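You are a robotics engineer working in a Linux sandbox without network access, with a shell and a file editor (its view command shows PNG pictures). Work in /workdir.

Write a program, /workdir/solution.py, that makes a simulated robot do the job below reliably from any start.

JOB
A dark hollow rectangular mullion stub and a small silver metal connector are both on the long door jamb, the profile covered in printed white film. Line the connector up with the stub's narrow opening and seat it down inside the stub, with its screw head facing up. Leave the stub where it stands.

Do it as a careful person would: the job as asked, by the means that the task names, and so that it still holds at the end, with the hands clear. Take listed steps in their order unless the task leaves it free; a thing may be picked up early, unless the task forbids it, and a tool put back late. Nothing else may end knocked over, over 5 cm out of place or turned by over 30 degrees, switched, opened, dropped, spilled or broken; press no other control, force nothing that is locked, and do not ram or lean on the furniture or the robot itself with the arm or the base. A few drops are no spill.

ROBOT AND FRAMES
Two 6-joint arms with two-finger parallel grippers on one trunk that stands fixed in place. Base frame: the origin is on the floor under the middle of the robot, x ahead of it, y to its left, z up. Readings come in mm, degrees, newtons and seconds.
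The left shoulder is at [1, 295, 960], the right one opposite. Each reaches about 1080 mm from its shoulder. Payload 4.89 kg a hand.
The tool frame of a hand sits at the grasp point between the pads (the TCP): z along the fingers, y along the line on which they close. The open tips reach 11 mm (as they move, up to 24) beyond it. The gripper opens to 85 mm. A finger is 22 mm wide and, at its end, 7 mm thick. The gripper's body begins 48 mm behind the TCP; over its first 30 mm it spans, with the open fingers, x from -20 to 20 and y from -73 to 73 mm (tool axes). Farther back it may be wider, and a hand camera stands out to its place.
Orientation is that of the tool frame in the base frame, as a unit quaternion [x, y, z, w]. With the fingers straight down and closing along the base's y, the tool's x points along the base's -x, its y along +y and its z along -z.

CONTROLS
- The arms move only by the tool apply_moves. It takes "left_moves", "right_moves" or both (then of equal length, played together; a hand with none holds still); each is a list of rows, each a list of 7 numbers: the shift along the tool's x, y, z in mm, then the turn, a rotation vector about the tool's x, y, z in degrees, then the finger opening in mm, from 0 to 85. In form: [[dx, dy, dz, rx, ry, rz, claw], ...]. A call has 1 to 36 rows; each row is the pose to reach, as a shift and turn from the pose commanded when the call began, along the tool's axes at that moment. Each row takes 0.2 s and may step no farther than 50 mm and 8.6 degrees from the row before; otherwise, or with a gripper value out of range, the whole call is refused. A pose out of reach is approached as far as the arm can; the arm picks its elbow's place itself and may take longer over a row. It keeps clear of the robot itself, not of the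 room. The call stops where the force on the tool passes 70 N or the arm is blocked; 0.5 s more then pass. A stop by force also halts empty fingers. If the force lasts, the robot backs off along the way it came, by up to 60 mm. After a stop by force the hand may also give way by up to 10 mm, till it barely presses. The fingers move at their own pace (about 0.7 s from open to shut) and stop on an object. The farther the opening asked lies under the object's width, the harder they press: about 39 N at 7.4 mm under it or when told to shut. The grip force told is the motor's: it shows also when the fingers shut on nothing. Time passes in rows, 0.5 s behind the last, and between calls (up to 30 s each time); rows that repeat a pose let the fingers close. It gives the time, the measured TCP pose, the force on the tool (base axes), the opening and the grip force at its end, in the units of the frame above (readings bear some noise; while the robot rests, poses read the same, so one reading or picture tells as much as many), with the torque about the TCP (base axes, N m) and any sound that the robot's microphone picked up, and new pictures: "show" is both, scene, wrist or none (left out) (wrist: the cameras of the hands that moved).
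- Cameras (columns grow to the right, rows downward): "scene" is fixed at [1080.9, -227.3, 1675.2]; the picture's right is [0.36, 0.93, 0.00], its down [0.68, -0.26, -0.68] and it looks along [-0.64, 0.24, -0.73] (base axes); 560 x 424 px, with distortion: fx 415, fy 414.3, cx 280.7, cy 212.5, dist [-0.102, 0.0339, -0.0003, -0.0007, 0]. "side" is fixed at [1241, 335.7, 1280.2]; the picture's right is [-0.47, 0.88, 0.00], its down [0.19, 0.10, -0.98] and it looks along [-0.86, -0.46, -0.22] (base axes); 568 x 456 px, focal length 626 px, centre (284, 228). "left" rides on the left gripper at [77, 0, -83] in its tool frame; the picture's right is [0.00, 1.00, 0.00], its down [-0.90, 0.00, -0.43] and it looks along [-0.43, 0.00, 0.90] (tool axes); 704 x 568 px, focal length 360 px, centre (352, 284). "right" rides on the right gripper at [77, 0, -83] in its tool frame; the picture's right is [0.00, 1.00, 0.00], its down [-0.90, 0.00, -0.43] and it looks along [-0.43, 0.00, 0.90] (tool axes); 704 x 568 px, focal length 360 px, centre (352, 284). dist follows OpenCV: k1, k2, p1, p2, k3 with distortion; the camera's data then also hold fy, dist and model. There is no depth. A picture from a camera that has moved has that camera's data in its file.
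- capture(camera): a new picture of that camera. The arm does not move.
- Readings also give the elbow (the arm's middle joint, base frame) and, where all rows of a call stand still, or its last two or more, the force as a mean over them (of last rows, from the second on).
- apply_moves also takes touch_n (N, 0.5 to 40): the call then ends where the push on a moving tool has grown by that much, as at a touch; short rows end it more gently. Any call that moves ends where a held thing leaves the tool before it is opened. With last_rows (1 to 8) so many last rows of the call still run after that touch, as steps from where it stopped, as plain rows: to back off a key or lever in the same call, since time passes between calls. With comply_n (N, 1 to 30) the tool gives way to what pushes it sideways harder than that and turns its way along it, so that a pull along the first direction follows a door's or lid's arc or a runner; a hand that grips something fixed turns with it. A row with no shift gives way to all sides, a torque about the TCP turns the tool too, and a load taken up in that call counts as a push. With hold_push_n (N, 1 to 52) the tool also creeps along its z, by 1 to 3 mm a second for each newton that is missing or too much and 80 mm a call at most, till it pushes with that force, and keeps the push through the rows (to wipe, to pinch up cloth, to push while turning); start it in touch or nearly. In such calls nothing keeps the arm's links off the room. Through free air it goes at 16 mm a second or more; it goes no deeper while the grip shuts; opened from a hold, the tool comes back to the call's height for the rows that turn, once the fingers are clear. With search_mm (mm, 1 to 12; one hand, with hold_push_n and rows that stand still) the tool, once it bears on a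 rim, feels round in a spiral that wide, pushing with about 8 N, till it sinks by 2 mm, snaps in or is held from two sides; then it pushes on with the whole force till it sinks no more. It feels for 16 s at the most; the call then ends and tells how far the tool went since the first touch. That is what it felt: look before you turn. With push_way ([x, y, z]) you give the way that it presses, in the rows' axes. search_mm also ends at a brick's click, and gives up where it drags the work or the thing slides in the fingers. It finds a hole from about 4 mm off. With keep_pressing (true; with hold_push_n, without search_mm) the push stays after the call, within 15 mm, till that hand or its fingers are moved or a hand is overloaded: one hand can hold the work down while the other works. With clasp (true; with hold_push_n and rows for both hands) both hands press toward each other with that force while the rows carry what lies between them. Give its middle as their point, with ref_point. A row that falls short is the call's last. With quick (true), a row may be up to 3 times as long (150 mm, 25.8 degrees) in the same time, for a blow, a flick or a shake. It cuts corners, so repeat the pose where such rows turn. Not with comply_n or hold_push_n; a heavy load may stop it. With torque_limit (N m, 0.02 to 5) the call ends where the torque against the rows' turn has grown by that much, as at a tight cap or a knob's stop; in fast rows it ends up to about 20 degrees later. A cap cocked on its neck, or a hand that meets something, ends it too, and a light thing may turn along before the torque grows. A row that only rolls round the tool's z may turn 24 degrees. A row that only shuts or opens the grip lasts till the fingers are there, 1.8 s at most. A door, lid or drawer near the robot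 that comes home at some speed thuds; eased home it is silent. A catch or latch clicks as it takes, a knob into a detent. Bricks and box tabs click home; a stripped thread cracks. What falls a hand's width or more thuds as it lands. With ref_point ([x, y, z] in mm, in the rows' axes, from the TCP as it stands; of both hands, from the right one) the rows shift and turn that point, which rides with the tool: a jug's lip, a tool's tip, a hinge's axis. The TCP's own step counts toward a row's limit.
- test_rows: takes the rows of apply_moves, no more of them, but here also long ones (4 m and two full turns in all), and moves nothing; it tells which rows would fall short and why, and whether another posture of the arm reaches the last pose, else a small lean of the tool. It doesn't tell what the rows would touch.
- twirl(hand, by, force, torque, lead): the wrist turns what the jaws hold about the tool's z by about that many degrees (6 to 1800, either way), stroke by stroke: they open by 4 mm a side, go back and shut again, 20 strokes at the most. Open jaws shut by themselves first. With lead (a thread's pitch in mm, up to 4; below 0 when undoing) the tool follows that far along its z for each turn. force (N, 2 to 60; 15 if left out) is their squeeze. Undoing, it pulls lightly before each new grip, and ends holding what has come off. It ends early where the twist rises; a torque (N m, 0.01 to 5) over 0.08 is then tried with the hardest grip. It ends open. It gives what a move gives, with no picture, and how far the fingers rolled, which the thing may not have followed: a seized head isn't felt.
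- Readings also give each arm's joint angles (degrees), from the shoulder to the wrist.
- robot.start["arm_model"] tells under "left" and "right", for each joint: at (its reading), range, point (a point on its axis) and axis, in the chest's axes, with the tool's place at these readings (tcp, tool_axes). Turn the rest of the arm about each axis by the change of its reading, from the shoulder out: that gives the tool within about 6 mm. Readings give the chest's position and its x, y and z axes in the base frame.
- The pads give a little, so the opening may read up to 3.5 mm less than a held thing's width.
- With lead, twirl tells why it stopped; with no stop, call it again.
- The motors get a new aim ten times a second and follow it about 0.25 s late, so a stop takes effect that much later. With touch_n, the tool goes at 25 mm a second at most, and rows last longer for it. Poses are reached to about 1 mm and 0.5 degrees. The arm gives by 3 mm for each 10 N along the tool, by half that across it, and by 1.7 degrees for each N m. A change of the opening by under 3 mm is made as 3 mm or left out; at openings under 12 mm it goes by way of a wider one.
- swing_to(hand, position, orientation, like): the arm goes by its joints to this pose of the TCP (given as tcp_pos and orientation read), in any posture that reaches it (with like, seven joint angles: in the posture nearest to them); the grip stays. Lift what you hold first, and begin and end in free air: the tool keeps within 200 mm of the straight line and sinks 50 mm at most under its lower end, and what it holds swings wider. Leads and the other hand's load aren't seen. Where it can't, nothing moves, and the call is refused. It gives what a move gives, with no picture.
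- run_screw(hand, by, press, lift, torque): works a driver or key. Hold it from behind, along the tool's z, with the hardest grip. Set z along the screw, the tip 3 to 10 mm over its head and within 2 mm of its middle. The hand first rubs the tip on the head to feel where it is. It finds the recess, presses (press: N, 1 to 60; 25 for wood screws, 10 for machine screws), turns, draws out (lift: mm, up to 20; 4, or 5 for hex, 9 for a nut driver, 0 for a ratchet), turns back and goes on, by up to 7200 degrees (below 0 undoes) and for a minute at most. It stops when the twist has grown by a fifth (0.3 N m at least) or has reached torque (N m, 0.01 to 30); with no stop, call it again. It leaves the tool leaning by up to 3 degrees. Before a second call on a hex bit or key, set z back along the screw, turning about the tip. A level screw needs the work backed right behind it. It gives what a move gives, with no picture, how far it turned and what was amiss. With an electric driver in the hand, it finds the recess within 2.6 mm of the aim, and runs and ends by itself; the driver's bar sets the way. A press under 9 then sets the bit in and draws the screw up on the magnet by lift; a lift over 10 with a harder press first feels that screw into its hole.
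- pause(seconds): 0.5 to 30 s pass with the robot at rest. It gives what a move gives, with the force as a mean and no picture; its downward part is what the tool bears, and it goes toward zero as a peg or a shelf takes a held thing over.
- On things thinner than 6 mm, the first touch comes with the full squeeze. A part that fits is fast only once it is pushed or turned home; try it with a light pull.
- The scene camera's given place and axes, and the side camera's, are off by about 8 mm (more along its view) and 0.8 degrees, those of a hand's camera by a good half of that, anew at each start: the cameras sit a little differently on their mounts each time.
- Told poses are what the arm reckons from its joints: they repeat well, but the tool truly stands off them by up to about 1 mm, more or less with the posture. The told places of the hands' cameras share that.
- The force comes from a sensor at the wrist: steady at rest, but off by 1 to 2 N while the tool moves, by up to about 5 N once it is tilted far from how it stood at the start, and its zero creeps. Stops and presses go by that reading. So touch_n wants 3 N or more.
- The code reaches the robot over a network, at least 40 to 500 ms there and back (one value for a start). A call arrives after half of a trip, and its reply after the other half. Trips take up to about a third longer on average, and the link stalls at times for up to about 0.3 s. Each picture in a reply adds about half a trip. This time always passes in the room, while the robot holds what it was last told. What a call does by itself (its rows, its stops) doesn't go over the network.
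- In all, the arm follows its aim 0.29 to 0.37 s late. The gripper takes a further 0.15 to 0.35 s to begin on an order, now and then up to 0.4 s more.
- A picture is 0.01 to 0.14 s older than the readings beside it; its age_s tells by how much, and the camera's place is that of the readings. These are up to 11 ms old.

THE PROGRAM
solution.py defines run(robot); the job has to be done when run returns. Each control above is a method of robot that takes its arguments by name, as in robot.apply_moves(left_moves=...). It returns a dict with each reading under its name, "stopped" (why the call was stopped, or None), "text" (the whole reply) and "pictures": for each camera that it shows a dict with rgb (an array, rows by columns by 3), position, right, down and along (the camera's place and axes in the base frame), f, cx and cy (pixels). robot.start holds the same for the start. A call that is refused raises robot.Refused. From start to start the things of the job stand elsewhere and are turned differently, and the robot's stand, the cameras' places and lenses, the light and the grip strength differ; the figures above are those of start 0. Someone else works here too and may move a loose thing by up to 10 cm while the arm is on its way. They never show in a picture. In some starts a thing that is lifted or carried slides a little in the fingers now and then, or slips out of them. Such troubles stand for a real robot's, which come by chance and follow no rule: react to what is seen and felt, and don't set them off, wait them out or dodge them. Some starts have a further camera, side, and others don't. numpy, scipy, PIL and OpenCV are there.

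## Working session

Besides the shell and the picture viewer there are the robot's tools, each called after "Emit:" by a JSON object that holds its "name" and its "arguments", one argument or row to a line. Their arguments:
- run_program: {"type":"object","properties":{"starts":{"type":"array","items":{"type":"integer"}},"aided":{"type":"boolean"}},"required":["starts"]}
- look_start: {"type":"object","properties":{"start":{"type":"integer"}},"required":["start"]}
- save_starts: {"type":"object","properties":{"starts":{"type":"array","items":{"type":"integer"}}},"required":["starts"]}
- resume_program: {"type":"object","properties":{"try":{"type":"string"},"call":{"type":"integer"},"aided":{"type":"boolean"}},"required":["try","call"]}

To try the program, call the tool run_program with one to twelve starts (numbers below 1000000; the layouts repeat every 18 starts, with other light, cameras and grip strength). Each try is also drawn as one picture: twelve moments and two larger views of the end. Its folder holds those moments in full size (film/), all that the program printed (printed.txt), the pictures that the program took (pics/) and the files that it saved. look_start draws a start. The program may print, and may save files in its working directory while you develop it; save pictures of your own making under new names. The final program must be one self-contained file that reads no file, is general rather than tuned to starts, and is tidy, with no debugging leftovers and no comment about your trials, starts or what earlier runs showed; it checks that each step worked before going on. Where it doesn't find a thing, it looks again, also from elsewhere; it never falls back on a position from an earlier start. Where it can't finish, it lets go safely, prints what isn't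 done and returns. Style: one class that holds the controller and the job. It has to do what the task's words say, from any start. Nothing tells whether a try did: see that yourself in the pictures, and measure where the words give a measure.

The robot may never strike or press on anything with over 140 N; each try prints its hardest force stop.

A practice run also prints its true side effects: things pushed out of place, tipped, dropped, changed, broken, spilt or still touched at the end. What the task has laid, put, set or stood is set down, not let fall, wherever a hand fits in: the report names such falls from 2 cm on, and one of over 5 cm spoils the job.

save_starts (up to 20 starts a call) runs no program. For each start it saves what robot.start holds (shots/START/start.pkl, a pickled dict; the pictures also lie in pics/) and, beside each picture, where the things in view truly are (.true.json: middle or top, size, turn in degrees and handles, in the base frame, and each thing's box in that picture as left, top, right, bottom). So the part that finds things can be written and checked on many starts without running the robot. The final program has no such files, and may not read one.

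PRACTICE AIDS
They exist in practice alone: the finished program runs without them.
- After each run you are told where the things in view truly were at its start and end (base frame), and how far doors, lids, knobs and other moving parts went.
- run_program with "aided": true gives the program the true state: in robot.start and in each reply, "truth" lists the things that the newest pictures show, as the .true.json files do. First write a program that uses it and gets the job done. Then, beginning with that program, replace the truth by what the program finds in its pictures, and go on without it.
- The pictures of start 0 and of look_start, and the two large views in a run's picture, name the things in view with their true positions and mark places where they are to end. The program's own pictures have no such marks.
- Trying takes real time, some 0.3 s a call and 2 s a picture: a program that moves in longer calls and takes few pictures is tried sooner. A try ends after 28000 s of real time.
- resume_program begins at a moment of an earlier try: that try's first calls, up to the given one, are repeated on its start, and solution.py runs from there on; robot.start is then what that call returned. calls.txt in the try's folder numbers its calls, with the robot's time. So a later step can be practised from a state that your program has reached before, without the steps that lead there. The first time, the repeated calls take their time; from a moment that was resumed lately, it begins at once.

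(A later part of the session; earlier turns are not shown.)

```bash
cd /workdir && ls && cat build.sh && wc -l main.py main_v2.py dbg.py drop.py && cat dbg.py drop.py
```

```text
base.py
build.sh
cal1.pkl
cal1.py
cal2.pkl
cal2.py
cal3.pkl
cal3.py
cd.pkl
cd2.pkl
collect.py
data.py
dbg.py
dev.py
drop.py
dv.py
ev1.py
ev2.py
ev3.py
ev4.py
job.py
kin.py
lay.pkl
lay.py
lg.py
main.py
main_v1.py
main_v2.py
mdata.pkl
mdata.py
mfit.py
mfit2.py
mv.py
pics
runs
s.txt
sd.pkl
see.py
shots
show.py
show2.py
show3.py
solution.py
st.py
start0
t1.py
t2.py
t3.py
t4.py
t5.py
t6.py
t7.py
t8.py
tip.py
tp.py
tp2.py
v
vis.py
#!/bin/bash
cd /workdir
if [ "$1" = final ]; then cat main.py > solution.py; else cat main.py dbg.py > solution.py; fi
  812 main.py
  778 main_v2.py
   62 dbg.py
   34 drop.py
 1686 total


import pickle, time
_LOG = []
import io, builtins
_OUT = io.StringIO()
def print(*a):
    builtins.print(*a, file=_OUT)
    if str(a[0]).startswith(('Set', 'Not', 'The')): builtins.print(*a)
_TR = {}
np.set_printoptions(suppress=True, linewidth=200, precision=1)
class _Rob:
    def __init__(s, r): s.r = r; s.start = r.start; s.Refused = r.Refused; s.n = 0; s.last = {}; s.fresh = {}
    def __getattr__(s, name):
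        def call(**kw):
            c = getattr(s.r, name)(**kw); s.n += 1
            T = {t['name']: t for t in c.get('truth', []) or []}
            for k, f in (('short mullion stub bore', 'top'), ('mullion connector', 'centre')):
                if k in T:
                    p = np.array([*T[k][f], T[k]['yaw'], T[k].get('tilt', 0) or 0], float)
                    if k in s.last and np.abs(p - s.last[k]).max() > 1.5 and (f == 'top' or s.job.held is None): print('   [call %d %s: %s moved %s -> %s]' % (s.n, name, k, s.last[k], p))
                    s.last[k] = p
            if name == 'capture': s.pic = c['pictures'][kw['camera']]; s.fresh = T
            if c.get('stopped') and name != 'capture': print('   [call %d stopped: %s]' % (s.n, c['stopped'][:90]))
            if 'thud' in c['text']: print('   [call %d thud]' % s.n)
            return c
        return call
def _truth(r):
    o = {}
    if 'short mullion stub bore' in r.fresh: b = r.fresh['short mullion stub bore']; o['stub'] = frame(*b['top'], b['yaw'])
    if 'mullion connector' in r.fresh: c = r.fresh['mullion connector']; o['conn'] = frame(*c['centre'][:2], c['centre'][2] - 15, c['yaw']); o['tilt'] = c['tilt']
    return o
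def _wrap(name, after):
    f = getattr(ConnectorJob, name)
    def g(self, *a, **k):
        r = f(self, *a, **k); after(self, r, *a); return r
    setattr(ConnectorJob, name, g)
def _look(self, v):
    import sys
    v.id = len(_LOG)
    _LOG.append(dict(tag=sys._getframe(2).f_code.co_name, n=self.robot.n, hand=self.hand, pic={k: (cv2.imencode('.png', x)[1] if k == 'rgb' else x) for k, x in self.robot.pic.items()}, camera=v.camera, tool=v.tool, width=self.width(), truth=_truth(self.robot), stub=self.stub, conn=self.connector, held=self.held, grip=self.grip and vars(self.grip), jamb=self.jamb, rd={k: x for k, x in self.readings.items() if k.startswith(self.hand) or k == 'time_s'}))
_wrap('look', _look)
def _fit(kind):
    fn = globals()[kind]
    def g(view, shape, *a):
        f = fn(view, shape, *a); key = 'stub' if shape is STUB else 'conn'; t = _LOG[view.id]['truth']
        if f or kind == 'track': print('  ', view.id, _LOG[view.id]['tag'], kind, key, '%.2f %.2f' % (f.quality, f.share) if f else None, coords(f.pose)[:4] if f else '', 'err %s' % apart(t[key], f.pose)[:4] if f and key in t else '')
        return f
    globals()[kind] = g
_fit('search'); _fit('track')
def _held(self, p, view):
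    t = _truth(self.robot)
    print('  ', view.id, _LOG[-1]['tag'], 'held', coords(self.grip.tool @ inv(self.held)), 'err %s' % apart(t['conn'], p) if 'conn' in t else '')
_wrap('see_held', _held)
_wrap('aim', lambda self, r: print('plan', r[0].grip.hand, r[0].grip.width, 'final' if r[0].final else 'fetch', coords(r[0].grip.tool @ DOWN)[3:5], coords(r[0].goal)[:4], 't', self.readings['time_s']))
_wrap('lower', lambda self, ok, goal, *a: print('lowered', ok, apart(goal, self.tool() @ inv(self.held)), self.readings[self.hand + '_wrist_force'], 't', self.readings['time_s']))
_wrap('seated', lambda self, ok: print('seated', ok, apart(self.stub @ BORE, self.connector)[:4], 'stub', coords(self.stub)[:4], 'jamb', coords(self.jamb)[:4]))
def run(robot):
    job = ConnectorJob(_Rob(robot)); job.robot.job = job
    try: job.run()
    finally:
        pickle.dump(_LOG, open('log.pkl', 'wb')); print('t', job.readings['time_s'], 'cpu', round(time.process_time())); open('dbg.txt','w').write(_OUT.getvalue())

# ---- practice only: let go near / over the stub
_rng = np.random.default_rng()
_carry = ConnectorJob.carry
_state = dict(done=False)
def _dropping(self, goal):
    if _state['done'] or norm(goal[:2, 3] - self.stub[:2, 3]) > 5:
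        return _carry(self, goal)
    _state['done'] = True
    way = self.route_to(goal); self.follow(way[:1], 10)
    way = [t for a, b in zip(way, way[1:]) for t in between(self.hand, a, b, 3)]
    d = _rng.uniform(*DROP_RANGE)
    k = next(i for i, t in enumerate(way) if norm((t @ inv(self.held))[:2, 3] - goal[:2, 3]) < d)
    self.follow(way[max(k % 6, 0):k + 1:6], 22)
    print('Set free at', apart(self.stub, self.tool() @ inv(self.held))[:4])
    self.release(6)
    self.robot.pause(seconds=1)
    raise Setback('practice drop')
ConnectorJob.carry = _dropping
_sv = ConnectorJob.survey
def _survey(self):
    if _state['done'] and STOP_AFTER:
        self.use(self.hand)
        for y, h in ((35 * HANDS[self.hand], 260), (35 * HANDS[self.hand], 170)):
            for x in (self.stub[0, 3] - 30, self.stub[0, 3] + 70): self.look_from(x, y, h, 0)
        _LOG[-1]['all'] = self.robot.fresh
        c = self.robot.fresh.get('mullion connector'); print('Set', c and {k: c[k] for k in c if k in ('centre', 'yaw', 'tilt')})
        raise KeyboardInterrupt
    _sv(self)
ConnectorJob.survey = _survey
_run = run
def run(robot):
    try: _run(robot)
    except KeyboardInterrupt: pass
```

```bash
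cd /workdir && sed -n 1,520p main.py
```

```text
"""Seat the mullion connector inside the mullion stub on the door jamb."""
from collections import Counter, namedtuple
from contextlib import suppress
from functools import lru_cache
from itertools import cycle, islice, product
from types import SimpleNamespace

import cv2
import numpy as np
from numpy.linalg import inv, norm
from scipy.spatial.transform import Rotation


def frame(x=0, y=0, z=0, yaw=0, pitch=0, roll=0):
    """Rigid transform: a shift (mm), then turns about z, y and x (degrees)."""
    (cz, cy, cx), (sz, sy, sx) = np.cos(np.radians([yaw, pitch, roll])), np.sin(np.radians([yaw, pitch, roll]))
    return np.array([[cz * cy, cz * sy * sx - sz * cx, cz * sy * cx + sz * sx, x],
                     [sz * cy, sz * sy * sx + cz * cx, sz * sy * cx - cz * sx, y],
                     [-sy, cy * sx, cy * cx, z],
                     [0, 0, 0, 1]])


def coords(pose):
    """The six numbers that frame() turns into this transform."""
    return np.r_[pose[:3, 3], np.degrees([np.arctan2(pose[1, 0], pose[0, 0]), -np.arcsin(np.clip(pose[2, 0], -1, 1)),
                                          np.arctan2(pose[2, 1], pose[2, 2])])]


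def moved(pose, points):
    return points @ pose[:3, :3].T + pose[:3, 3]


def turned(pose, point, vector):
    """The pose after a turn about a point, both given in base axes; vector is the turn's axis and angle."""
    turn = np.eye(4)
    turn[:3, :3] = Rotation.from_rotvec(vector).as_matrix()
    return frame(*point) @ turn @ frame(*-point) @ pose


def lattice(*ranges):
    return np.array(list(product(*ranges)), float)


def span(half, step):
    return np.arange(-int(half / step), int(half / step) + 1) * step


def line(a, b, count, bright=(0, 0, 0)):
    """Samples of a straight edge: place, direction, and the brighter side where that is known."""
    a, b = np.array(a, float), np.array(b, float)
    places = a + (np.arange(count)[:, None] + 0.5) / count * (b - a)
    return np.hstack([places, np.tile([*(b - a) / norm(b - a), *bright], (count, 1))])


def arc(centre, radius, start, end, count, bright=0):
    angles = np.radians(start + (end - start) * (np.arange(count) + 0.5) / count)
    out = np.stack([np.cos(angles), np.sin(angles), 0 * angles], 1)
    return np.hstack([centre + radius * out, np.cross([0, 0, 1], out), bright * out])


def mirrored(rows, axes):
    rows = np.array(rows, float)
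    for axis in axes:
        rows = np.vstack([rows, rows * np.where(np.arange(rows.shape[1]) % 3 == axis, -1, 1)])
    return rows


def solids(rows, axes):
    """Boxes as (lowest corner, highest corner), mirrored in the given axes."""
    return np.sort(mirrored(np.reshape(rows, (-1, 6)), axes).reshape(-1, 2, 3), axis=1)


def model(edges, boxes, axes):
    edges = mirrored(np.vstack(edges), axes)
    return SimpleNamespace(points=edges[:, :3], along=edges[:, 3:6], bright=edges[:, 6:], boxes=solids(boxes, axes))


def stub_model():
    """Origin at the foot of the bore, x along it toward the T-shaped end."""
    top = 44.2

    def lengthwise(y, a, b, count, bright, z=top):
        return line((a, y, z), (b, y, z), count, (0, bright, 0))

    def crosswise(x, a, b, count, bright, z=top):
        return line((x, a, z), (x, b, z), count, (bright, 0, 0))

    edges = [lengthwise(27.1, -55, 53, 26, -1), lengthwise(24.4, -47, 50, 24, 1),
             lengthwise(27.1, -55, 53, 10, 1, 0), lengthwise(24.4, -47, 50, 5, -1, 0),
             lengthwise(9.8, 53.5, 58.5, 1, 1), lengthwise(12.2, 53.5, 58.5, 1, -1),
             crosswise(-55.9, 15, 27, 3, 1), crosswise(-53.7, 15, 24, 2, -1),
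             crosswise(62.2, 0, 27, 7, -1), crosswise(62.2, 0, 27, 3, 1, 0),
             arc((-49, 14, top), 3.07, -55, 55, 2, -1), arc((48.7, 14, top), 3.07, 80, 280, 4, -1)]
    for x, bright, resume in ((-50, 1, 18), (-47.3, -1, 18), (50, 1, 18), (52.9, -1, 13), (59, 1, 13)):
        edges += [crosswise(x, 0, 9.5, 3, bright), crosswise(x, resume, 24, (29 - resume) // 5, bright)]
    walls = [[-55.9, 24.4, 0, 53.5, 27.1, top], [-50, -1, 0, -47.3, 27.1, top], [50, -1, 0, 52.9, 27.1, top],
             [59, -1, 0, 62.2, 27.1, top], [-55.9, 15, 0, -53.7, 27.1, top]]
    return model(edges, walls, [1])


def connector_model():
    """Origin at the middle of the foot, x along it, z toward the screw head."""
    top, cheek, wedge, rib, plate = 29.2, 25, 21.3, 18.1, 8.7
    end_block = [line((30.1, 0, top), (30.1, 19, top), 6), line((20.5, 0, top), (20.5, 19, top), 6),
                 line((20.5, 19.6, top), (29, 19.6, top), 3), line((20, 20.9, plate), (29, 20.9, plate), 2),
                 line((30.4, 20.6, 10), (30.4, 20.6, 28), 5), line((18.2, 20, 10), (18.2, 20, 28), 5),
                 arc((24.5, 11, 29.5), 3.7, 0, 360, 6, 1)]
    side = [line((0, 16.4, cheek), (14, 16.4, cheek), 4), line((0, 20.7, cheek), (14, 20.7, cheek), 4),
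            line((14.8, 17, cheek), (14.8, 20.5, cheek), 1), line((15, 20.7, 10), (15, 20.7, 24.5), 4),
            line((0, 20.7, 8), (14, 20.7, 8), 2)]
    middle = [line((11.5, 0, wedge), (11.5, 14, wedge), 4), line((0, 15.1, wedge), (10.5, 15.1, wedge), 3),
              arc((0, 0, 31), 4.7, 0, 90, 3), *(line((12, y, rib), (17.5, y, rib), 1) for y in (1.1, 10.9, 13.1))]
    foot = [line((0, 18, 0.3), (29, 18, 0.3), 8), line((30.8, 0, 0.3), (30.8, 17, 0.3), 5),
            line((30.4, 18, 1), (30.4, 18, 7), 2)]
    blocks = [[18.5, -1, plate, 30, 19.5, top], [-1, 16.4, 8, 14.8, 20.7, cheek], [-1, -1, 6, 11.5, 15.1, wedge],
              [-1, -1, 0.3, 30.4, 18, plate + 1]]
    return model(end_block + side + middle + foot, blocks, [0, 1])


def tip_depth(opening):
    """How far the finger tips reach beyond the TCP."""
    return np.sqrt(57.5 ** 2 - (opening / 2 - 5.5) ** 2) - 33


def finger_model(opening):
    y, z = opening / 2, tip_depth(opening)
    edges = [line((11, y + 1.44, z - 35), (11, y + 1.44, z - 6), 10, (0, 1, 0)),
             line((11, y + 6.6, z - 35), (11, y + 6.6, z - 18), 6, (0, -1, 0)),
             line((11, y + 6.6, z - 13), (11, y + 6.6, z - 5), 3),
             line((-11, y + 0.1, z - 35), (-11, y + 0.1, z - 6), 10),
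             line((-6, y + 0.1, z + 0.34), (6, y + 0.1, z + 0.34), 5),
             line((11, y + 2, z - 37.4), (11, y + 6, z - 37.4), 4, (0, 0, 1)),
             line((10, y + 1.5, z - 1.8), (10, y + 6, z - 1.8), 4)]
    return model(edges, [], [1])


def hand_boxes(opening):
    y, z = opening / 2, tip_depth(opening)
    return solids([[-12, y - 1, z - 38, 12, y + 8, z + 1], [-10, y, z - 40, 10, y + 16, z - 6],
                   [-20, y - 6, z - 70, 20, y + 33, z - 38], [-36, -1, -140, 36, 60, -62]], [1])


STUB, CONNECTOR = stub_model(), connector_model()
NEAR, CONVINCING = 200, 0.48


def make_view(picture):
    """A picture with its edge directions and its camera's pose."""
    image = cv2.GaussianBlur(np.sqrt(picture["rgb"].astype(np.float32) + 8), (0, 0), 0.8)
    gx, gy = (cv2.Sobel(image, -1, *order, scale=1 / 8) for order in ((1, 0), (0, 1)))
    xx, yy, xy = (gx * gx).mean(2), (gy * gy).mean(2), (gx * gy).mean(2)
    directions = np.dstack([xx - yy, 2 * xy]) / (xx + yy + 0.2 ** 2)[..., None]
    u, _, vt = np.linalg.svd(np.array([picture[axis] for axis in ("right", "down", "along")], float).T)
    camera = frame(*picture["position"])
    camera[:3, :3] = u @ vt
    return SimpleNamespace(image=image, directions=cv2.GaussianBlur(directions, (0, 0), 1.8), camera=camera,
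                           focus=picture["f"], centre=np.array([picture["cx"], picture["cy"]], float))


def pixels(view, points):
    """Where points, given in the camera's frame, lie in the picture."""
    return view.focus * points[..., :2] / np.maximum(points[..., 2:], 1) + view.centre


def hidden(eye, points, boxes):
    rays = (points - eye)[:, None]
    rays = np.where(np.abs(rays) < 1e-6, 1e-6, rays)
    a, b = (boxes[:, 0] + 0.4 - eye) / rays, (boxes[:, 1] - 0.4 - eye) / rays
    enter, leave = np.minimum(a, b).max(2), np.maximum(a, b).min(2)
    return ((enter < leave) & (enter < 1) & (leave > 0)).any(1)


def outline(view, shape, pose, screens=()):
    """The model's edge samples that face the camera and lie behind none of the screens (boxes, pose)."""
    local = inv(view.camera) @ pose
    points = moved(local, shape.points)
    at = pixels(view, points)
    along = pixels(view, points + shape.along @ local[:3, :3].T) - at
    length = norm(along, axis=1)
    keep = length > 0.25 * view.focus / norm(points, axis=1)
    for boxes, place in ((shape.boxes, pose), *screens):
        into = inv(place) @ view.camera
        keep &= ~hidden(into[:3, 3], moved(into, points), boxes)
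    along /= np.maximum(length, 1e-9)[:, None]
    across = along[:, ::-1] * [-1, 1]
    sign = np.sign(((pixels(view, points + shape.bright @ local[:3, :3].T) - at) * across).sum(1))
    inside = (at > 4).all(1) & (at < np.array(view.image.shape[1::-1]) - 5).all(1)
    return SimpleNamespace(points=points, at=at, along=along, across=across, sign=sign, facing=keep, seen=keep & inside)


def scan(view, shape, poses, shifts, count, screens=()):
    """The likeliest few of all these poses under all these shifts (base axes), by edge direction."""
    offsets = (shifts @ view.camera[:3, :3]).astype(np.float32)
    found = []
    for pose in poses:
        edge = outline(view, shape, pose, screens)
        if edge.facing.sum() < 20:
            found.append((-1, pose))
            continue
        x, y, z = (offsets[:, k, None] + edge.points[edge.facing, k].astype(np.float32) for k in range(3))
        scale = np.float32(view.focus) / np.maximum(z, 1)
        cx, cy = view.centre.astype(np.float32)
        field = cv2.remap(view.directions, x * scale + cx, y * scale + cy, cv2.INTER_LINEAR)
        nx, ny = edge.across[edge.facing].T
        wanted = np.stack([nx * nx - ny * ny, 2 * nx * ny], 1).astype(np.float32)
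        scores = field.reshape(len(shifts), -1) @ wanted.ravel() / len(wanted)
        found.append((scores.max(), frame(*shifts[scores.argmax()]) @ pose))
    return sorted(found, key=lambda hit: -hit[0])[:count]


def match(view, edge, reach):
    """For each seen edge sample: the offset (pixels) to the best real edge nearby, and how well that fits."""
    at, along, across, sign = (a[edge.seen] for a in (edge.at, edge.along, edge.across, edge.sign))
    half = int(np.ceil(2.5 * reach)) + 1
    steps = np.arange(-half - 1, half + 1) + 0.5
    grid = (at[:, None, None] + steps[:, None] * across[:, None, None]
            + np.array([-1.5, 0, 1.5])[:, None, None] * along[:, None, None]).reshape(len(at), -1, 2)
    patch = cv2.remap(view.image, grid.astype(np.float32), None, cv2.INTER_LINEAR, borderMode=cv2.BORDER_REPLICATE)
    patch = patch.reshape(len(at), 3, len(steps), 3)
    rise = np.diff(patch.mean(1), axis=1)
    skew = (patch[:, 2] - patch[:, 0]) / 3
    power, skew = (rise ** 2).mean(2), (((skew[:, 1:] + skew[:, :-1]) / 2) ** 2).mean(2)
    good = np.clip((power - 3 * skew) / (power + 0.15 ** 2), 0, 1) * (sign[:, None] * rise.sum(2) >= 0)
    before, here, after = (np.sqrt(power[:, k:k + 2 * half - 1]) for k in range(3))
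    peak = (here >= before) & (here > after)
    offset = np.arange(1 - half, half) + peak * 0.5 * (before - after) / np.minimum(before - 2 * here + after, -1e-9)
    score = peak * good[:, 1:-1] * np.exp(-0.5 * (offset / reach) ** 2)
    best = np.arange(len(at)), score.argmax(1)
    return offset[best], score[best]


def refine(view, shape, pose, spread, screens=(), reaches=(3, 2, 1.5, 1, 1)):
    """Pull the model onto the picture's edges; spread is how far each of its six coordinates may be off."""
    spread, change = np.asarray(spread, float), np.zeros(6)
    local = inv(view.camera) @ pose
    for reach in np.multiply(reaches, np.clip(NEAR / norm(local[:3, 3]), 1, 2)):
        edge = outline(view, shape, pose @ frame(*change), screens)
        if edge.seen.sum() < 20:
            return SimpleNamespace(pose=pose, quality=0.0, count=0, share=0.0)
        offset, score = match(view, edge, reach)
        nudged = [pixels(view, moved(local @ frame(*(change + nudge)), shape.points[edge.seen]))
                  for nudge in 0.01 * np.eye(6)]
        slopes = ((np.array(nudged) - edge.at[edge.seen]) * edge.across[edge.seen]).sum(2).T / 0.01
        step = np.zeros(6)
        for _ in range(4):
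            weight = score / (reach ** 2 + 2 * (slopes @ step - offset) ** 2)
            step = np.linalg.solve(slopes.T @ (slopes * weight[:, None]) + np.diag(spread ** -2),
                                   slopes.T @ (weight * offset) - change / spread ** 2)
        change += step
    return SimpleNamespace(pose=pose @ frame(*change), quality=score.mean(), count=len(score),
                           share=edge.seen.sum() / outline(view, shape, pose).facing.sum())


HANDS = {"left": 1, "right": -1}
DOWN = frame(pitch=180)
MOUNT = frame(77, 0, -83, 90, 0, -25.5)
LENGTH, WIDTH, HEIGHT, RIM = 62, 42, 30, 45
BORE = frame(x=1.2)
JAMB_HEIGHT, FILM_HALF = 975, 47.2
REACH, LOW, HIGH, HOVER = 810, 22, RIM + 13, 65
FILM = model([line((-200, FILM_HALF, 0), (200, FILM_HALF, 0), 60, (0, -1, 0))], [], [1])
STUB_BULK = np.array([[-56, -27.1, 0], [62.2, 27.1, RIM]])
VIEWPOINTS = [("right", -35, 260), ("left", 35, 260), ("right", -70, 200), ("left", 70, 200)]


def film_contrast(view, pose, along, across):
    """How much a white band with dark grooves beside it stands out, for each place of its middle."""
    band = np.arange(across[0] - 55, across[-1] + 56)
    at = pixels(view, moved(inv(view.camera) @ pose, lattice(along, band, [0]))).reshape(len(along), -1, 2)
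    grey = cv2.remap(view.image, at.astype(np.float32), None, cv2.INTER_LINEAR, borderMode=cv2.BORDER_REPLICATE)

    def strip(offset, width):
        return cv2.blur(grey.mean(2), (width, 1))[:, 55 + offset:55 + offset + len(across)]

    left, right, middle = strip(51, 5), strip(-51, 5), strip(0, 81)
    return np.min([strip(44, 5) - left, strip(-44, 5) - right, middle - left, middle - right], axis=0).clip(0)


def find_jamb(view):
    """The jamb's pose, with x along it from the nearest place where its film is seen; or None."""
    across, tries = span(160, 1), []
    for yaw in span(12, 1):
        pose = frame(view.camera[0, 3] + 90, view.camera[1, 3], JAMB_HEIGHT, yaw)
        contrast = film_contrast(view, pose, span(150, 10), across).mean(0)
        tries.append((contrast.max(), pose @ frame(y=across[contrast.argmax()])))
    contrast, pose = max(tries, key=lambda entry: entry[0])
    fit = refine(view, FILM, pose, [0.01, 3, 3, 1, 0.01, 0.01], view.screens)
    if contrast < 1 or fit.quality < 0.4:
        return None
    along = np.arange(-330, 100, 5)
    plain = film_contrast(view, fit.pose, along, [0])[:, 0] > 0.3 * contrast
    return fit.pose @ frame(x=along[np.convolve(plain, np.ones(3), "valid").argmax()])


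def resting(turn, ground=(0, 0, 0)):
    """The connector's pose when it is turned like this and lies on this point."""
    pose = turn.copy()
    pose[:3, 3] = np.add(ground, [0, 0, np.abs(turn[2, :3]) @ [LENGTH, WIDTH, HEIGHT] / 2])
    return pose @ frame(z=-HEIGHT / 2)


QUARTER_TURNS = [frame(roll=90), frame(roll=-90), frame(pitch=90), frame(pitch=-90)]
STANDING = [frame()]
FALLEN = [frame(z=RIM), *map(resting, [*QUARTER_TURNS, frame(roll=180)])]


def best_fit(view, shape, hits, screens):
    """The best of these rough poses of a thing that lies flat on one face, or None if none is convincing."""
    def fit(pose):
        return refine(view, shape, pose, [4, 4, 4, *(0.5 + 3.5 * np.abs(pose[2, 2::-1]))], screens)

    fits = [fit(pose) for _, pose in sorted(hits, key=lambda hit: -hit[0])[:12]]
    best = max((f for f in fits if f.share > 0.3), key=lambda f: f.quality, default=None)
    if best and shape is STUB:
        best = max(best, *(fit(best.pose @ frame(x, yaw=180)) for x in (0, 3, 6)), key=lambda f: f.quality)
    if not best or best.quality < CONVINCING:
        return None
    up = best.pose[:3, :3] @ np.round(best.pose[2, :3])
    best.pose = turned(best.pose, moved(best.pose, shape.points.mean(0)), np.cross(up, [0, 0, 1]))
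    return best


def search(view, shape, jamb, screens=(), stance=np.eye(4)):
    """Look for a thing along all of the jamb that this picture shows."""
    hits = []
    for x in range(-180, 720, 90):
        place = jamb @ frame(x)
        at = pixels(view, moved(inv(view.camera), place[:3, 3]))
        if (np.abs(at - view.centre) < view.centre + 60).all():
            poses = [place @ frame(yaw=yaw) @ stance for yaw in range(0, 360 if shape is STUB else 180, 6)]
            hits += scan(view, shape, poses, lattice(span(46, 2.5), span(60, 2.5), [0]), 8)
    return best_fit(view, shape, hits, [*view.screens, *screens])


def track(view, shape, pose, screens=()):
    """Look for a thing about where it was."""
    screens = [*view.screens, *screens]
    poses = [turned(pose, pose[:3, 3], np.radians([0, 0, yaw])) for yaw in span(6, 2)]
    hits = scan(view, shape, poses, lattice(span(12, 1), span(12, 1), span(4, 2)), 4, screens)
    return best_fit(view, shape, hits, screens)


def locate(views, shape, jamb, screens=(), stances=STANDING):
    """The pose of a thing that these pictures together bear out best, or None."""
    def evidence(pose):
        fits = [refine(view, shape, pose, [2, 2, 2, 1, 1, 1], [*view.screens, *screens]) for view in views]
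        return sum(fit.count * (fit.quality - 0.4) for fit in fits)

    found = [search(view, shape, jamb, screens, stance) for view, stance in product(views, stances)]
    best = max((fit.pose for fit in found if fit), key=evidence, default=None)
    return best if best is not None and evidence(best) > 32 else None


def apart(a, b, symmetry=180):
    """Coordinates of b in the frame a, for a thing that looks the same after a turn by symmetry."""
    gap = coords(inv(a) @ b)
    gap[3] = (gap[3] + symmetry / 2) % symmetry - symmetry / 2
    return gap


def facing(pose, like):
    """The pose or its half turn, whichever is nearer to the other one."""
    return pose if pose[:3, 0] @ like[:3, 0] > 0 else pose @ frame(yaw=180)


def filled(boxes):
    return np.vstack([lattice(*(np.linspace(a, b, int((b - a) / 8) + 2) for a, b in box.T)) for box in boxes])


@lru_cache(None)
def hand_points(opening):
    return filled([*hand_boxes(opening), np.array([[40, -28, -120], [105, 28, -66]])])


CONNECTOR_POINTS = filled([np.array([[-LENGTH / 2, -WIDTH / 2, 0], [LENGTH / 2, WIDTH / 2, HEIGHT]])])
JOINT_POINTS = np.array([frame(yaw=a, pitch=b)[:3, 0] * 64 for a, b in lattice(span(180, 15), range(0, 91, 15))])


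def posture(hand, tool):
    """For a tool pose: the arm's stretch and heading, its last joint's angle and the places of its wrist joints."""
    side, fingers = HANDS[hand], tool[:3, 2]
    base = np.array([60, 420 * side, 960])
    wrist = tool[:3, 3] - 242 * fingers - base
    heading = np.arctan2(wrist[1], wrist[0]) + side * np.arcsin(134 / max(norm(wrist[:2]), 134))
    shoulder = np.array([-np.sin(heading), np.cos(heading), 0])
    link = np.cross(fingers, shoulder)
    link /= norm(link)
    joints = np.cumsum([wrist, -100 * link, side * 134 * shoulder], axis=0)
    return SimpleNamespace(stretch=norm(joints[2]), heading=np.degrees(heading), joints=base + joints,
                           twist=np.degrees(np.arctan2(link @ tool[:3, 1], -link @ tool[:3, 0])))


def reachable(hand, tool):
    """Whether the arm gets to this pose, with the fingers closing level and leaning by no more than it can."""
    if tool[2, 2] > -0.55 or abs(tool[2, 1]) > 0.2:
        return False
    arm = posture(hand, tool)
    return arm.stretch <= REACH - 6 and abs(arm.twist) <= 162


def arm_points(hand, tool, opening):
    return np.vstack([moved(tool, hand_points(opening)), *(j + JOINT_POINTS for j in posture(hand, tool).joints)])


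def to_aim(hand, tool):
    """A tool pose as six coordinates, its yaw counted so that the wrist stays clear of its end stops."""
    aim, heading = coords(tool @ DOWN), posture(hand, tool).heading
    aim[3] = heading + (aim[3] - heading + 180) % 360 - 180
    return aim


def between(hand, a, b, pace):
    """Tool poses after a and up to b, in steps no longer than pace."""
    a, b = to_aim(hand, a), to_aim(hand, b)
    count = int(max(norm(b[:3] - a[:3]) / pace, norm(b[3:] - a[3:]) / 5.5)) + 1
    return [frame(*aim) @ DOWN for aim in np.linspace(a, b, count + 1)[1:]]


def grips(turns, tilts, depth=10):
    """Ways to hold the connector: by its ends (a turn of +-90) or its cheeks (0 or 180), tilted against its z."""
    for hand, turn, tilt in product(HANDS, turns, tilts):
        width, rise = (LENGTH, 9) if turn % 180 else (WIDTH, 6)
        aim = frame(0, 0, HEIGHT / 2 + (rise if abs(tilt) <= 90 else -rise), turn, tilt)
        yield Grip(hand, turn, tilt, width, aim @ DOWN @ frame(z=depth - tip_depth(width)))


Grip = namedtuple("Grip", "hand turn tilt width tool")
Plan = namedtuple("Plan", "cost grip goal final")
GRIPS = [*grips((-90, 0, 90, 180), range(-175, 181, 5)), *grips((0, 180), (-90, 90), depth=-19)]
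INSERTING_GRIPS = [grip for grip in GRIPS if grip.width == LENGTH and abs(grip.tilt) <= 15]


def approach(tool):
    """Tool poses from the place for looking down to the grip."""
    return [tool @ frame(z=HOVER * share / tool[2, 2]) for share in (1, 0.7, 0.4, 0.2, 0)]


def aloft(tool):
    """The tool pose, raised if need be till it is well above everything on the jamb."""
    return frame(z=max(0, JAMB_HEIGHT + RIM + 55 - tool[2, 3])) @ tool


class Setback(Exception):
    """A step did not work; the job goes on from a fresh look."""


class ConnectorJob:
    def __init__(self, robot):
        self.robot = robot
        self.readings = dict(robot.start)
        self.opening = dict.fromkeys(HANDS, 85)
        self.mounts = {hand: [] for hand in HANDS}
        self.viewpoints = cycle(VIEWPOINTS)
        self.failures = Counter()
        self.hand = self.grip = self.held = None
        self.jamb = self.stub = self.connector = None

    # Moving

    def tool(self):
        pose = frame(*self.readings[self.hand + "_tcp_pos"])
        pose[:3, :3] = Rotation.from_quat(self.readings[self.hand + "_orientation"]).as_matrix()
        return pose

    def width(self):
        return self.readings[self.hand + "_gripper_width"]

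    def send(self, rows, **options):
        rows = [[*map(float, row), float(self.opening[self.hand])] for row in rows]
        self.readings.update(self.robot.apply_moves(**{self.hand + "_moves": rows}, **options))
        return self.readings["stopped"]

    def set_fingers(self, opening):
        self.opening[self.hand] = opening
        self.send(np.zeros((3, 6)))

    def follow(self, stations, pace=30, origin=None, **options):
        """Take the tool through these poses; tells whether a touch ended the move."""
        origin = self.tool() if origin is None else origin
        tools = [self.within_reach(tool) for a, b in zip([origin, *stations], stations)
                 for tool in between(self.hand, a, b, pace)]
        while tools:
            rows = []
            while tools and len(rows) < 36:
                step = inv(origin) @ tools[0]
                turn = Rotation.from_matrix(step[:3, :3]).as_rotvec(degrees=True)
                if rows and norm(turn) > 85:
                    break
                rows.append([*step[:3, 3], *turn])
                last = tools.pop(0)
            stopped = self.send(rows, **options)
            self.check_hold()
            if stopped and "touch_n" in options:
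                return True
            origin = self.tool()
            if stopped or norm(origin[:3, 3] - last[:3, 3]) > 5:
                raise Setback(f"the {self.hand} arm did not get there ({stopped})")
        return False

    def within_reach(self, tool):
        inward = np.array([60, 420 * HANDS[self.hand]]) - tool[:2, 3]
        while posture(self.hand, tool).stretch > REACH + 2:
            tool = frame(*inward / norm(inward)) @ tool
        return tool

    def travel(self, target):
        """Go to a pose, passing well above everything on the jamb."""
        here = self.tool()
        if norm(here[:3, 3] - target[:3, 3]) < 25 and norm(apart(here, target, 360)[3:]) < 15:
            self.follow([target])
        else:
            self.follow([aloft(here), aloft(target), target])

    def park(self):
        self.travel(frame(330, 400 * HANDS[self.hand], 1280) @ DOWN)

    def use(self, hand):
        """Make this the working hand, with the other one out of its way."""
        if hand != self.hand:
            self.hand = next(other for other in HANDS if other != hand)
```

```bash
cd /workdir && sed -n 520,812p main.py
```

```text
            self.hand = next(other for other in HANDS if other != hand)
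            self.park()
            self.hand = hand

    def check_hold(self):
        if self.held is not None and self.width() < self.grip.width - 5:
            self.release(3.5)
            raise Setback("the connector slipped out of the fingers")

    def release(self, margin):
        self.held = None
        self.set_fingers(self.grip.width + margin)

    # Seeing

    def look(self):
        """A picture from the working hand; the open fingers in it show how its camera really sits."""
        self.readings.update(self.robot.pause(seconds=0.5))
        self.check_hold()
        view = make_view(self.robot.capture(camera=self.hand)["pictures"][self.hand])
        view.tool = view.camera @ inv(MOUNT)
        view.screens = [(hand_boxes(self.width()), view.tool)]
        mounts = self.mounts[self.hand]
        if self.width() > 83:
            fingers = finger_model(self.width())
            shifts = lattice(span(14, 1.3), span(14, 1.3), span(24, 2)) @ view.camera[:3, :3].T
            (_, guess), = scan(view, fingers, [view.tool], shifts, 1)
            fit = refine(view, fingers, guess, [3, 3, 3, 0.3, 0.3, 0.3])
            if fit.quality > 0.55:
                mounts.append(coords(inv(fit.pose) @ view.camera))
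        if mounts:
            view.camera = view.tool @ frame(*np.median(mounts, axis=0))
        return view

    def look_from(self, x, y, height, lean):
        """Look down at the jamb from this place of the camera, leaning the view away from the robot."""
        turned = frame(pitch=-lean) @ frame(yaw=90 * HANDS[self.hand], pitch=25.5) @ DOWN
        self.opening[self.hand] = 85
        self.travel(frame(*np.array([x, y, JAMB_HEIGHT + height]) - moved(turned, MOUNT[:3, 3])) @ turned)
        return self.look()

    def survey(self):
        """Find the jamb, the stub and the connector from above; where one is missing, look from elsewhere."""
        for hand, y, height in islice(self.viewpoints, len(VIEWPOINTS)):
            self.use(hand)
            views = [self.look_from(x, y, height, lean) for x, lean in ((590, 0), (760, 0), (880, 20))]
            jambs = [jamb for jamb in (self.jamb, *map(find_jamb, views)) if jamb is not None]
            if not jambs:
                continue
            self.jamb = min(jambs, key=lambda jamb: jamb[0, 3])
            self.stub = locate(views, STUB, self.jamb)
            if self.stub is None:
                continue
            for stances in (STANDING, FALLEN):
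                self.connector = locate(views, CONNECTOR, self.jamb, [(STUB.boxes, self.stub)], stances)
                if self.connector is not None:
                    return
        raise Setback("the stub was not found" if self.stub is None else "the connector was not found")

    def see_connector(self, view):
        """Update the places of the loose connector and, if it is in view, of the stub."""
        stub = track(view, STUB, self.stub)
        if stub and stub.share > 0.55:
            self.stub = stub.pose
        screens = [(STUB.boxes, self.stub)]
        part = track(view, CONNECTOR, self.connector, screens) or search(view, CONNECTOR, self.jamb, screens)
        if not part:
            raise Setback("the connector is not where it was")
        self.connector = facing(part.pose, self.connector)

    def see_held(self, view):
        """Measure how the connector sits between the pads, and return its pose."""
        shifts = lattice(span(10, 0.7), span(1.4, 0.7), span(14, 0.7)) @ view.tool[:3, :3].T
        spread = [1, 3, 3, 0.7, 0.4, 0.7] if self.grip.width == LENGTH else [3, 1, 3, 0.7, 0.7, 0.4]
        fits = {}
        for turn in span(16, 8):
            expected = view.tool @ frame(pitch=turn) @ inv(self.grip.tool)
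            (_, guess), = scan(view, CONNECTOR, [expected], shifts, 1, view.screens)
            fits[turn] = refine(view, CONNECTOR, guess, spread, view.screens)
        fit = fits[0]
        if fit.quality < max(0.45, *(other.quality - 0.08 for other in fits.values())):
            raise Setback("the connector does not sit square in the fingers")
        self.held = inv(fit.pose) @ view.tool
        if norm(apart(self.grip.tool, self.held)[:3]) > 11:
            raise Setback("the connector has slid to the finger tips")
        return fit.pose

    def seated(self):
        gap = np.abs(apart(self.stub @ BORE, self.connector))
        return bool((gap < [19, 6, 5, 9, 5, 5]).all())

    # Planning

    def clearance(self, points):
        """The least gap between these points and the stub or the channel across the jamb's near end."""
        local = moved(inv(self.stub), points)
        along, _, up = moved(inv(self.jamb), points).T
        return min(np.maximum(STUB_BULK[0] - local, local - STUB_BULK[1]).max(1).min(),
                   np.maximum(along, up - RIM).min())

    def can_grip(self, grip, part):
        tool = part @ grip.tool
        if not (reachable(grip.hand, tool) and reachable(grip.hand, approach(tool)[0])):
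            return False
        points = np.vstack([arm_points(grip.hand, tool, grip.width),
                            *(arm_points(grip.hand, station, grip.width + 16) for station in approach(tool))])
        return self.clearance(points) > 3 and points[:, 2].min() > moved(part, CONNECTOR_POINTS)[:, 2].min() + 2

    def route(self, grip, held, start, goal):
        """Tool poses that carry the connector to above the goal: low over the jamb, high near what stands on it."""
        tools, near = [], []
        for tool in (start @ held, *between(grip.hand, start @ held, goal @ held, 20)):
            load = moved(tool @ inv(held), CONNECTOR_POINTS)
            down = np.array([0, 0, self.stub[2, 3] - load[:, 2].min()])
            tools.append(frame(*down) @ tool)
            points = np.vstack([load, arm_points(grip.hand, tool, grip.width)])
            near.append(self.clearance(points + down + [0, 0, LOW - 8]) < 6)
        return [frame(z=HIGH if any(near[max(k - 1, 0):k + 2]) else LOW) @ tool for k, tool in enumerate(tools)]

    def can_carry(self, grip, start, goal):
        return reachable(grip.hand, goal @ grip.tool) and all(
            reachable(grip.hand, tool) and self.clearance(arm_points(grip.hand, tool, grip.width)) > 3
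            for tool in self.route(grip, grip.tool, start, goal))

    def effort(self, grip, start, goal):
        """What speaks against a carry: a leaning hand, most of all with its camera low; turning; stretching."""
        a, b = (to_aim(grip.hand, place @ grip.tool) for place in (start, goal))
        stretch = max(posture(grip.hand, place @ grip.tool).stretch for place in (start, goal))
        return (max(a[4], -1.5 * a[4]) + abs(b[3] - a[3]) / 20 + norm(b[:2] - a[:2]) / 8 + max(0, stretch - 740) / 15
                + 10 * (grip.width == WIDTH) + 3 * (grip.hand != self.hand) + 12 * self.failures[grip.hand, grip.turn])

    def plan_insertion(self, part):
        """The easiest way to take the connector by its ends straight into the stub, if there is one."""
        plans = [Plan(self.effort(grip, part, goal), grip, goal, final=True)
                 for grip, goal in product(INSERTING_GRIPS, (self.stub @ BORE, self.stub @ BORE @ frame(yaw=180)))
                 if reachable(grip.hand, part @ grip.tool)]
        return next((plan for plan in sorted(plans, key=lambda plan: plan.cost)
                     if self.can_grip(plan.grip, part) and self.can_carry(plan.grip, part, plan.goal)), None)

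    def remaining(self, part):
        """A measure of the work that is left when the connector lies there."""
        if plan := self.plan_insertion(part):
            return plan.cost
        if part[2, 2] > 0.9:
            return 200 + part[0, 3]
        rolling = (grip for grip in GRIPS if abs(grip.tilt) == (45 if part[2, 2] > -0.9 else 135))
        return 2000 * (2 - part[2, 2]) - 1000 * any(self.can_grip(grip, part) for grip in rolling)

    def plan_shift(self, part):
        """A way to set the connector down on the jamb where it is more upright, nearer or easier to take."""
        usable = [grip for grip in GRIPS if self.can_grip(grip, part)]
        turns = [part] + [part @ turn for turn in QUARTER_TURNS if (part @ turn)[2, 2] > part[2, 2] + 0.5]
        plans, work = [], self.remaining(part)
        for x, yaw, turn in product(range(60, 520, 25), range(0, 360, 30), turns):
            spot = resting(frame(yaw=yaw) @ turn, moved(self.jamb, np.array([x, 0, 0])))
            options = [grip for grip in usable if reachable(grip.hand, spot @ grip.tool)]
            if options and self.clearance(moved(spot, CONNECTOR_POINTS)) > 15 and (left := self.remaining(spot)) < work - 25:
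                plans += [Plan(left + self.effort(grip, part, spot), grip, spot, final=False) for grip in options]
        for plan in sorted(plans, key=lambda plan: plan.cost):
            if self.can_grip(plan.grip, plan.goal) and self.can_carry(plan.grip, part, plan.goal):
                return plan
        raise Setback("neither hand can get at the connector")

    # The job

    def aim(self):
        """Bring a hand over the connector, planning anew as long as that turns out to lie elsewhere."""
        for _ in range(5):
            expected = self.connector
            plan = self.plan_insertion(expected) or self.plan_shift(expected)
            self.grip = plan.grip
            self.use(plan.grip.hand)
            self.opening[self.hand] = 85
            self.travel(approach(expected @ plan.grip.tool)[0])
            view = self.look()
            self.see_connector(view)
            gap = apart(expected, self.connector)
            if norm(gap[:3]) < 8 and norm(gap[3:]) < 5:
                return plan, view.tool
        raise Setback("the connector does not stay in one place")

    def pick(self, origin):
        way, expected = approach(self.connector @ self.grip.tool), self.connector
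        self.opening[self.hand] = self.grip.width + 16
        self.follow(way[1:3], 15, origin)
        if self.follow(way[3:], 5, touch_n=5):
            raise Setback("the fingers touched something on the way down")
        part = track(self.look(), CONNECTOR, expected, [(STUB.boxes, self.stub)])
        if not part or norm(apart(expected, part.pose)) > 6:
            raise Setback("the connector is not between the fingers")
        self.set_fingers(self.grip.width - 9)
        if abs(self.width() - self.grip.width) > 3.5:
            self.release(16)
            raise Setback("the fingers did not close on the connector")
        self.held = self.grip.tool

    def route_to(self, goal):
        return self.route(self.grip, self.held, self.tool() @ inv(self.held), goal)

    def carry(self, goal):
        self.follow(self.route_to(goal)[:1], 10)
        self.see_held(self.look())
        self.follow(self.route_to(goal), 22)

    def lower(self, goal, origin=None):
        """Lower the connector on to the goal till it touches; tells whether it got all the way down."""
        touched = self.follow([frame(z=-10) @ goal @ self.held], 4, origin, touch_n=4)
        return touched and (self.tool() @ inv(self.held))[2, 3] - goal[2, 3] < 12

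    def set_down(self, spot):
        if not self.lower(spot):
            raise Setback("the connector did not come to stand on the jamb")
        self.connector = spot
        self.release(16)
        self.follow(approach(self.tool())[::-1], 15)

    def line_up(self, goal):
        """Bring the connector just over the bore by what the hand's camera shows of both."""
        for _ in range(5):
            view = self.look()
            part = self.see_held(view)
            screens = [(CONNECTOR.boxes, part)]
            stub = track(view, STUB, self.stub, screens) or search(view, STUB, self.jamb, screens)
            if not stub:
                raise Setback("the stub is not where it was")
            self.stub = stub.pose
            goal = facing(self.stub @ BORE, goal)
            gap = np.abs(apart(goal, part))
            if gap[[0, 1, 3]].max() < 2 and gap[2] < RIM + 10:
                self.follow([goal @ frame(z=RIM + 3) @ self.held], 4, view.tool)
                return goal
            self.follow([goal @ frame(z=HIGH if norm(gap[:2]) > 15 else RIM + 7) @ self.held], 15, view.tool)
        raise Setback("the connector could not be lined up with the stub")

    def insert(self, goal):
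        for _ in range(4):
            goal = self.line_up(goal)
            if self.lower(goal):
                self.connector = goal
                self.release(3.5)
                self.follow([frame(z=HOVER) @ self.tool()], 8)
                self.set_fingers(85)
                self.see_connector(self.look())
                return
            print("The connector did not go down; lining it up again.")
            self.follow([goal @ frame(z=HIGH) @ self.held], 8)
        raise Setback("the connector does not go into the stub")

    def attempt(self):
        self.survey()
        for _ in range(5):
            if self.seated():
                return
            plan, origin = self.aim()
            self.pick(origin)
            self.carry(plan.goal)
            if plan.final:
                self.insert(plan.goal)
            else:
                self.set_down(plan.goal)
        raise Setback("the connector did not get into the stub")

    def withdraw(self):
        """Put whatever is held back where it stood, or else down where it is, and lift the hand clear."""
        with suppress(Setback, self.robot.Refused):
            if self.held is not None:
                self.follow(self.route_to(self.connector), 22)
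                self.set_down(self.connector)
        with suppress(Setback, self.robot.Refused):
            if self.held is not None:
                self.follow([frame(z=-HIGH - 10) @ self.tool()], 4, touch_n=4)
        with suppress(Setback, self.robot.Refused):
            if self.held is not None:
                self.release(3.5)
            self.follow([aloft(self.tool())], 10)

    def run(self):
        for _ in range(8):
            try:
                self.attempt()
                self.park()
                print("The connector is seated in the stub, screw head up.")
                return
            except (Setback, self.robot.Refused) as setback:
                print(f"Setback: {setback}.")
                if self.grip:
                    self.failures[self.grip.hand, self.grip.turn] += 1
                self.withdraw()
        print("Not done: the connector is not seated in the stub.")


def run(robot):
    ConnectorJob(robot).run()
```

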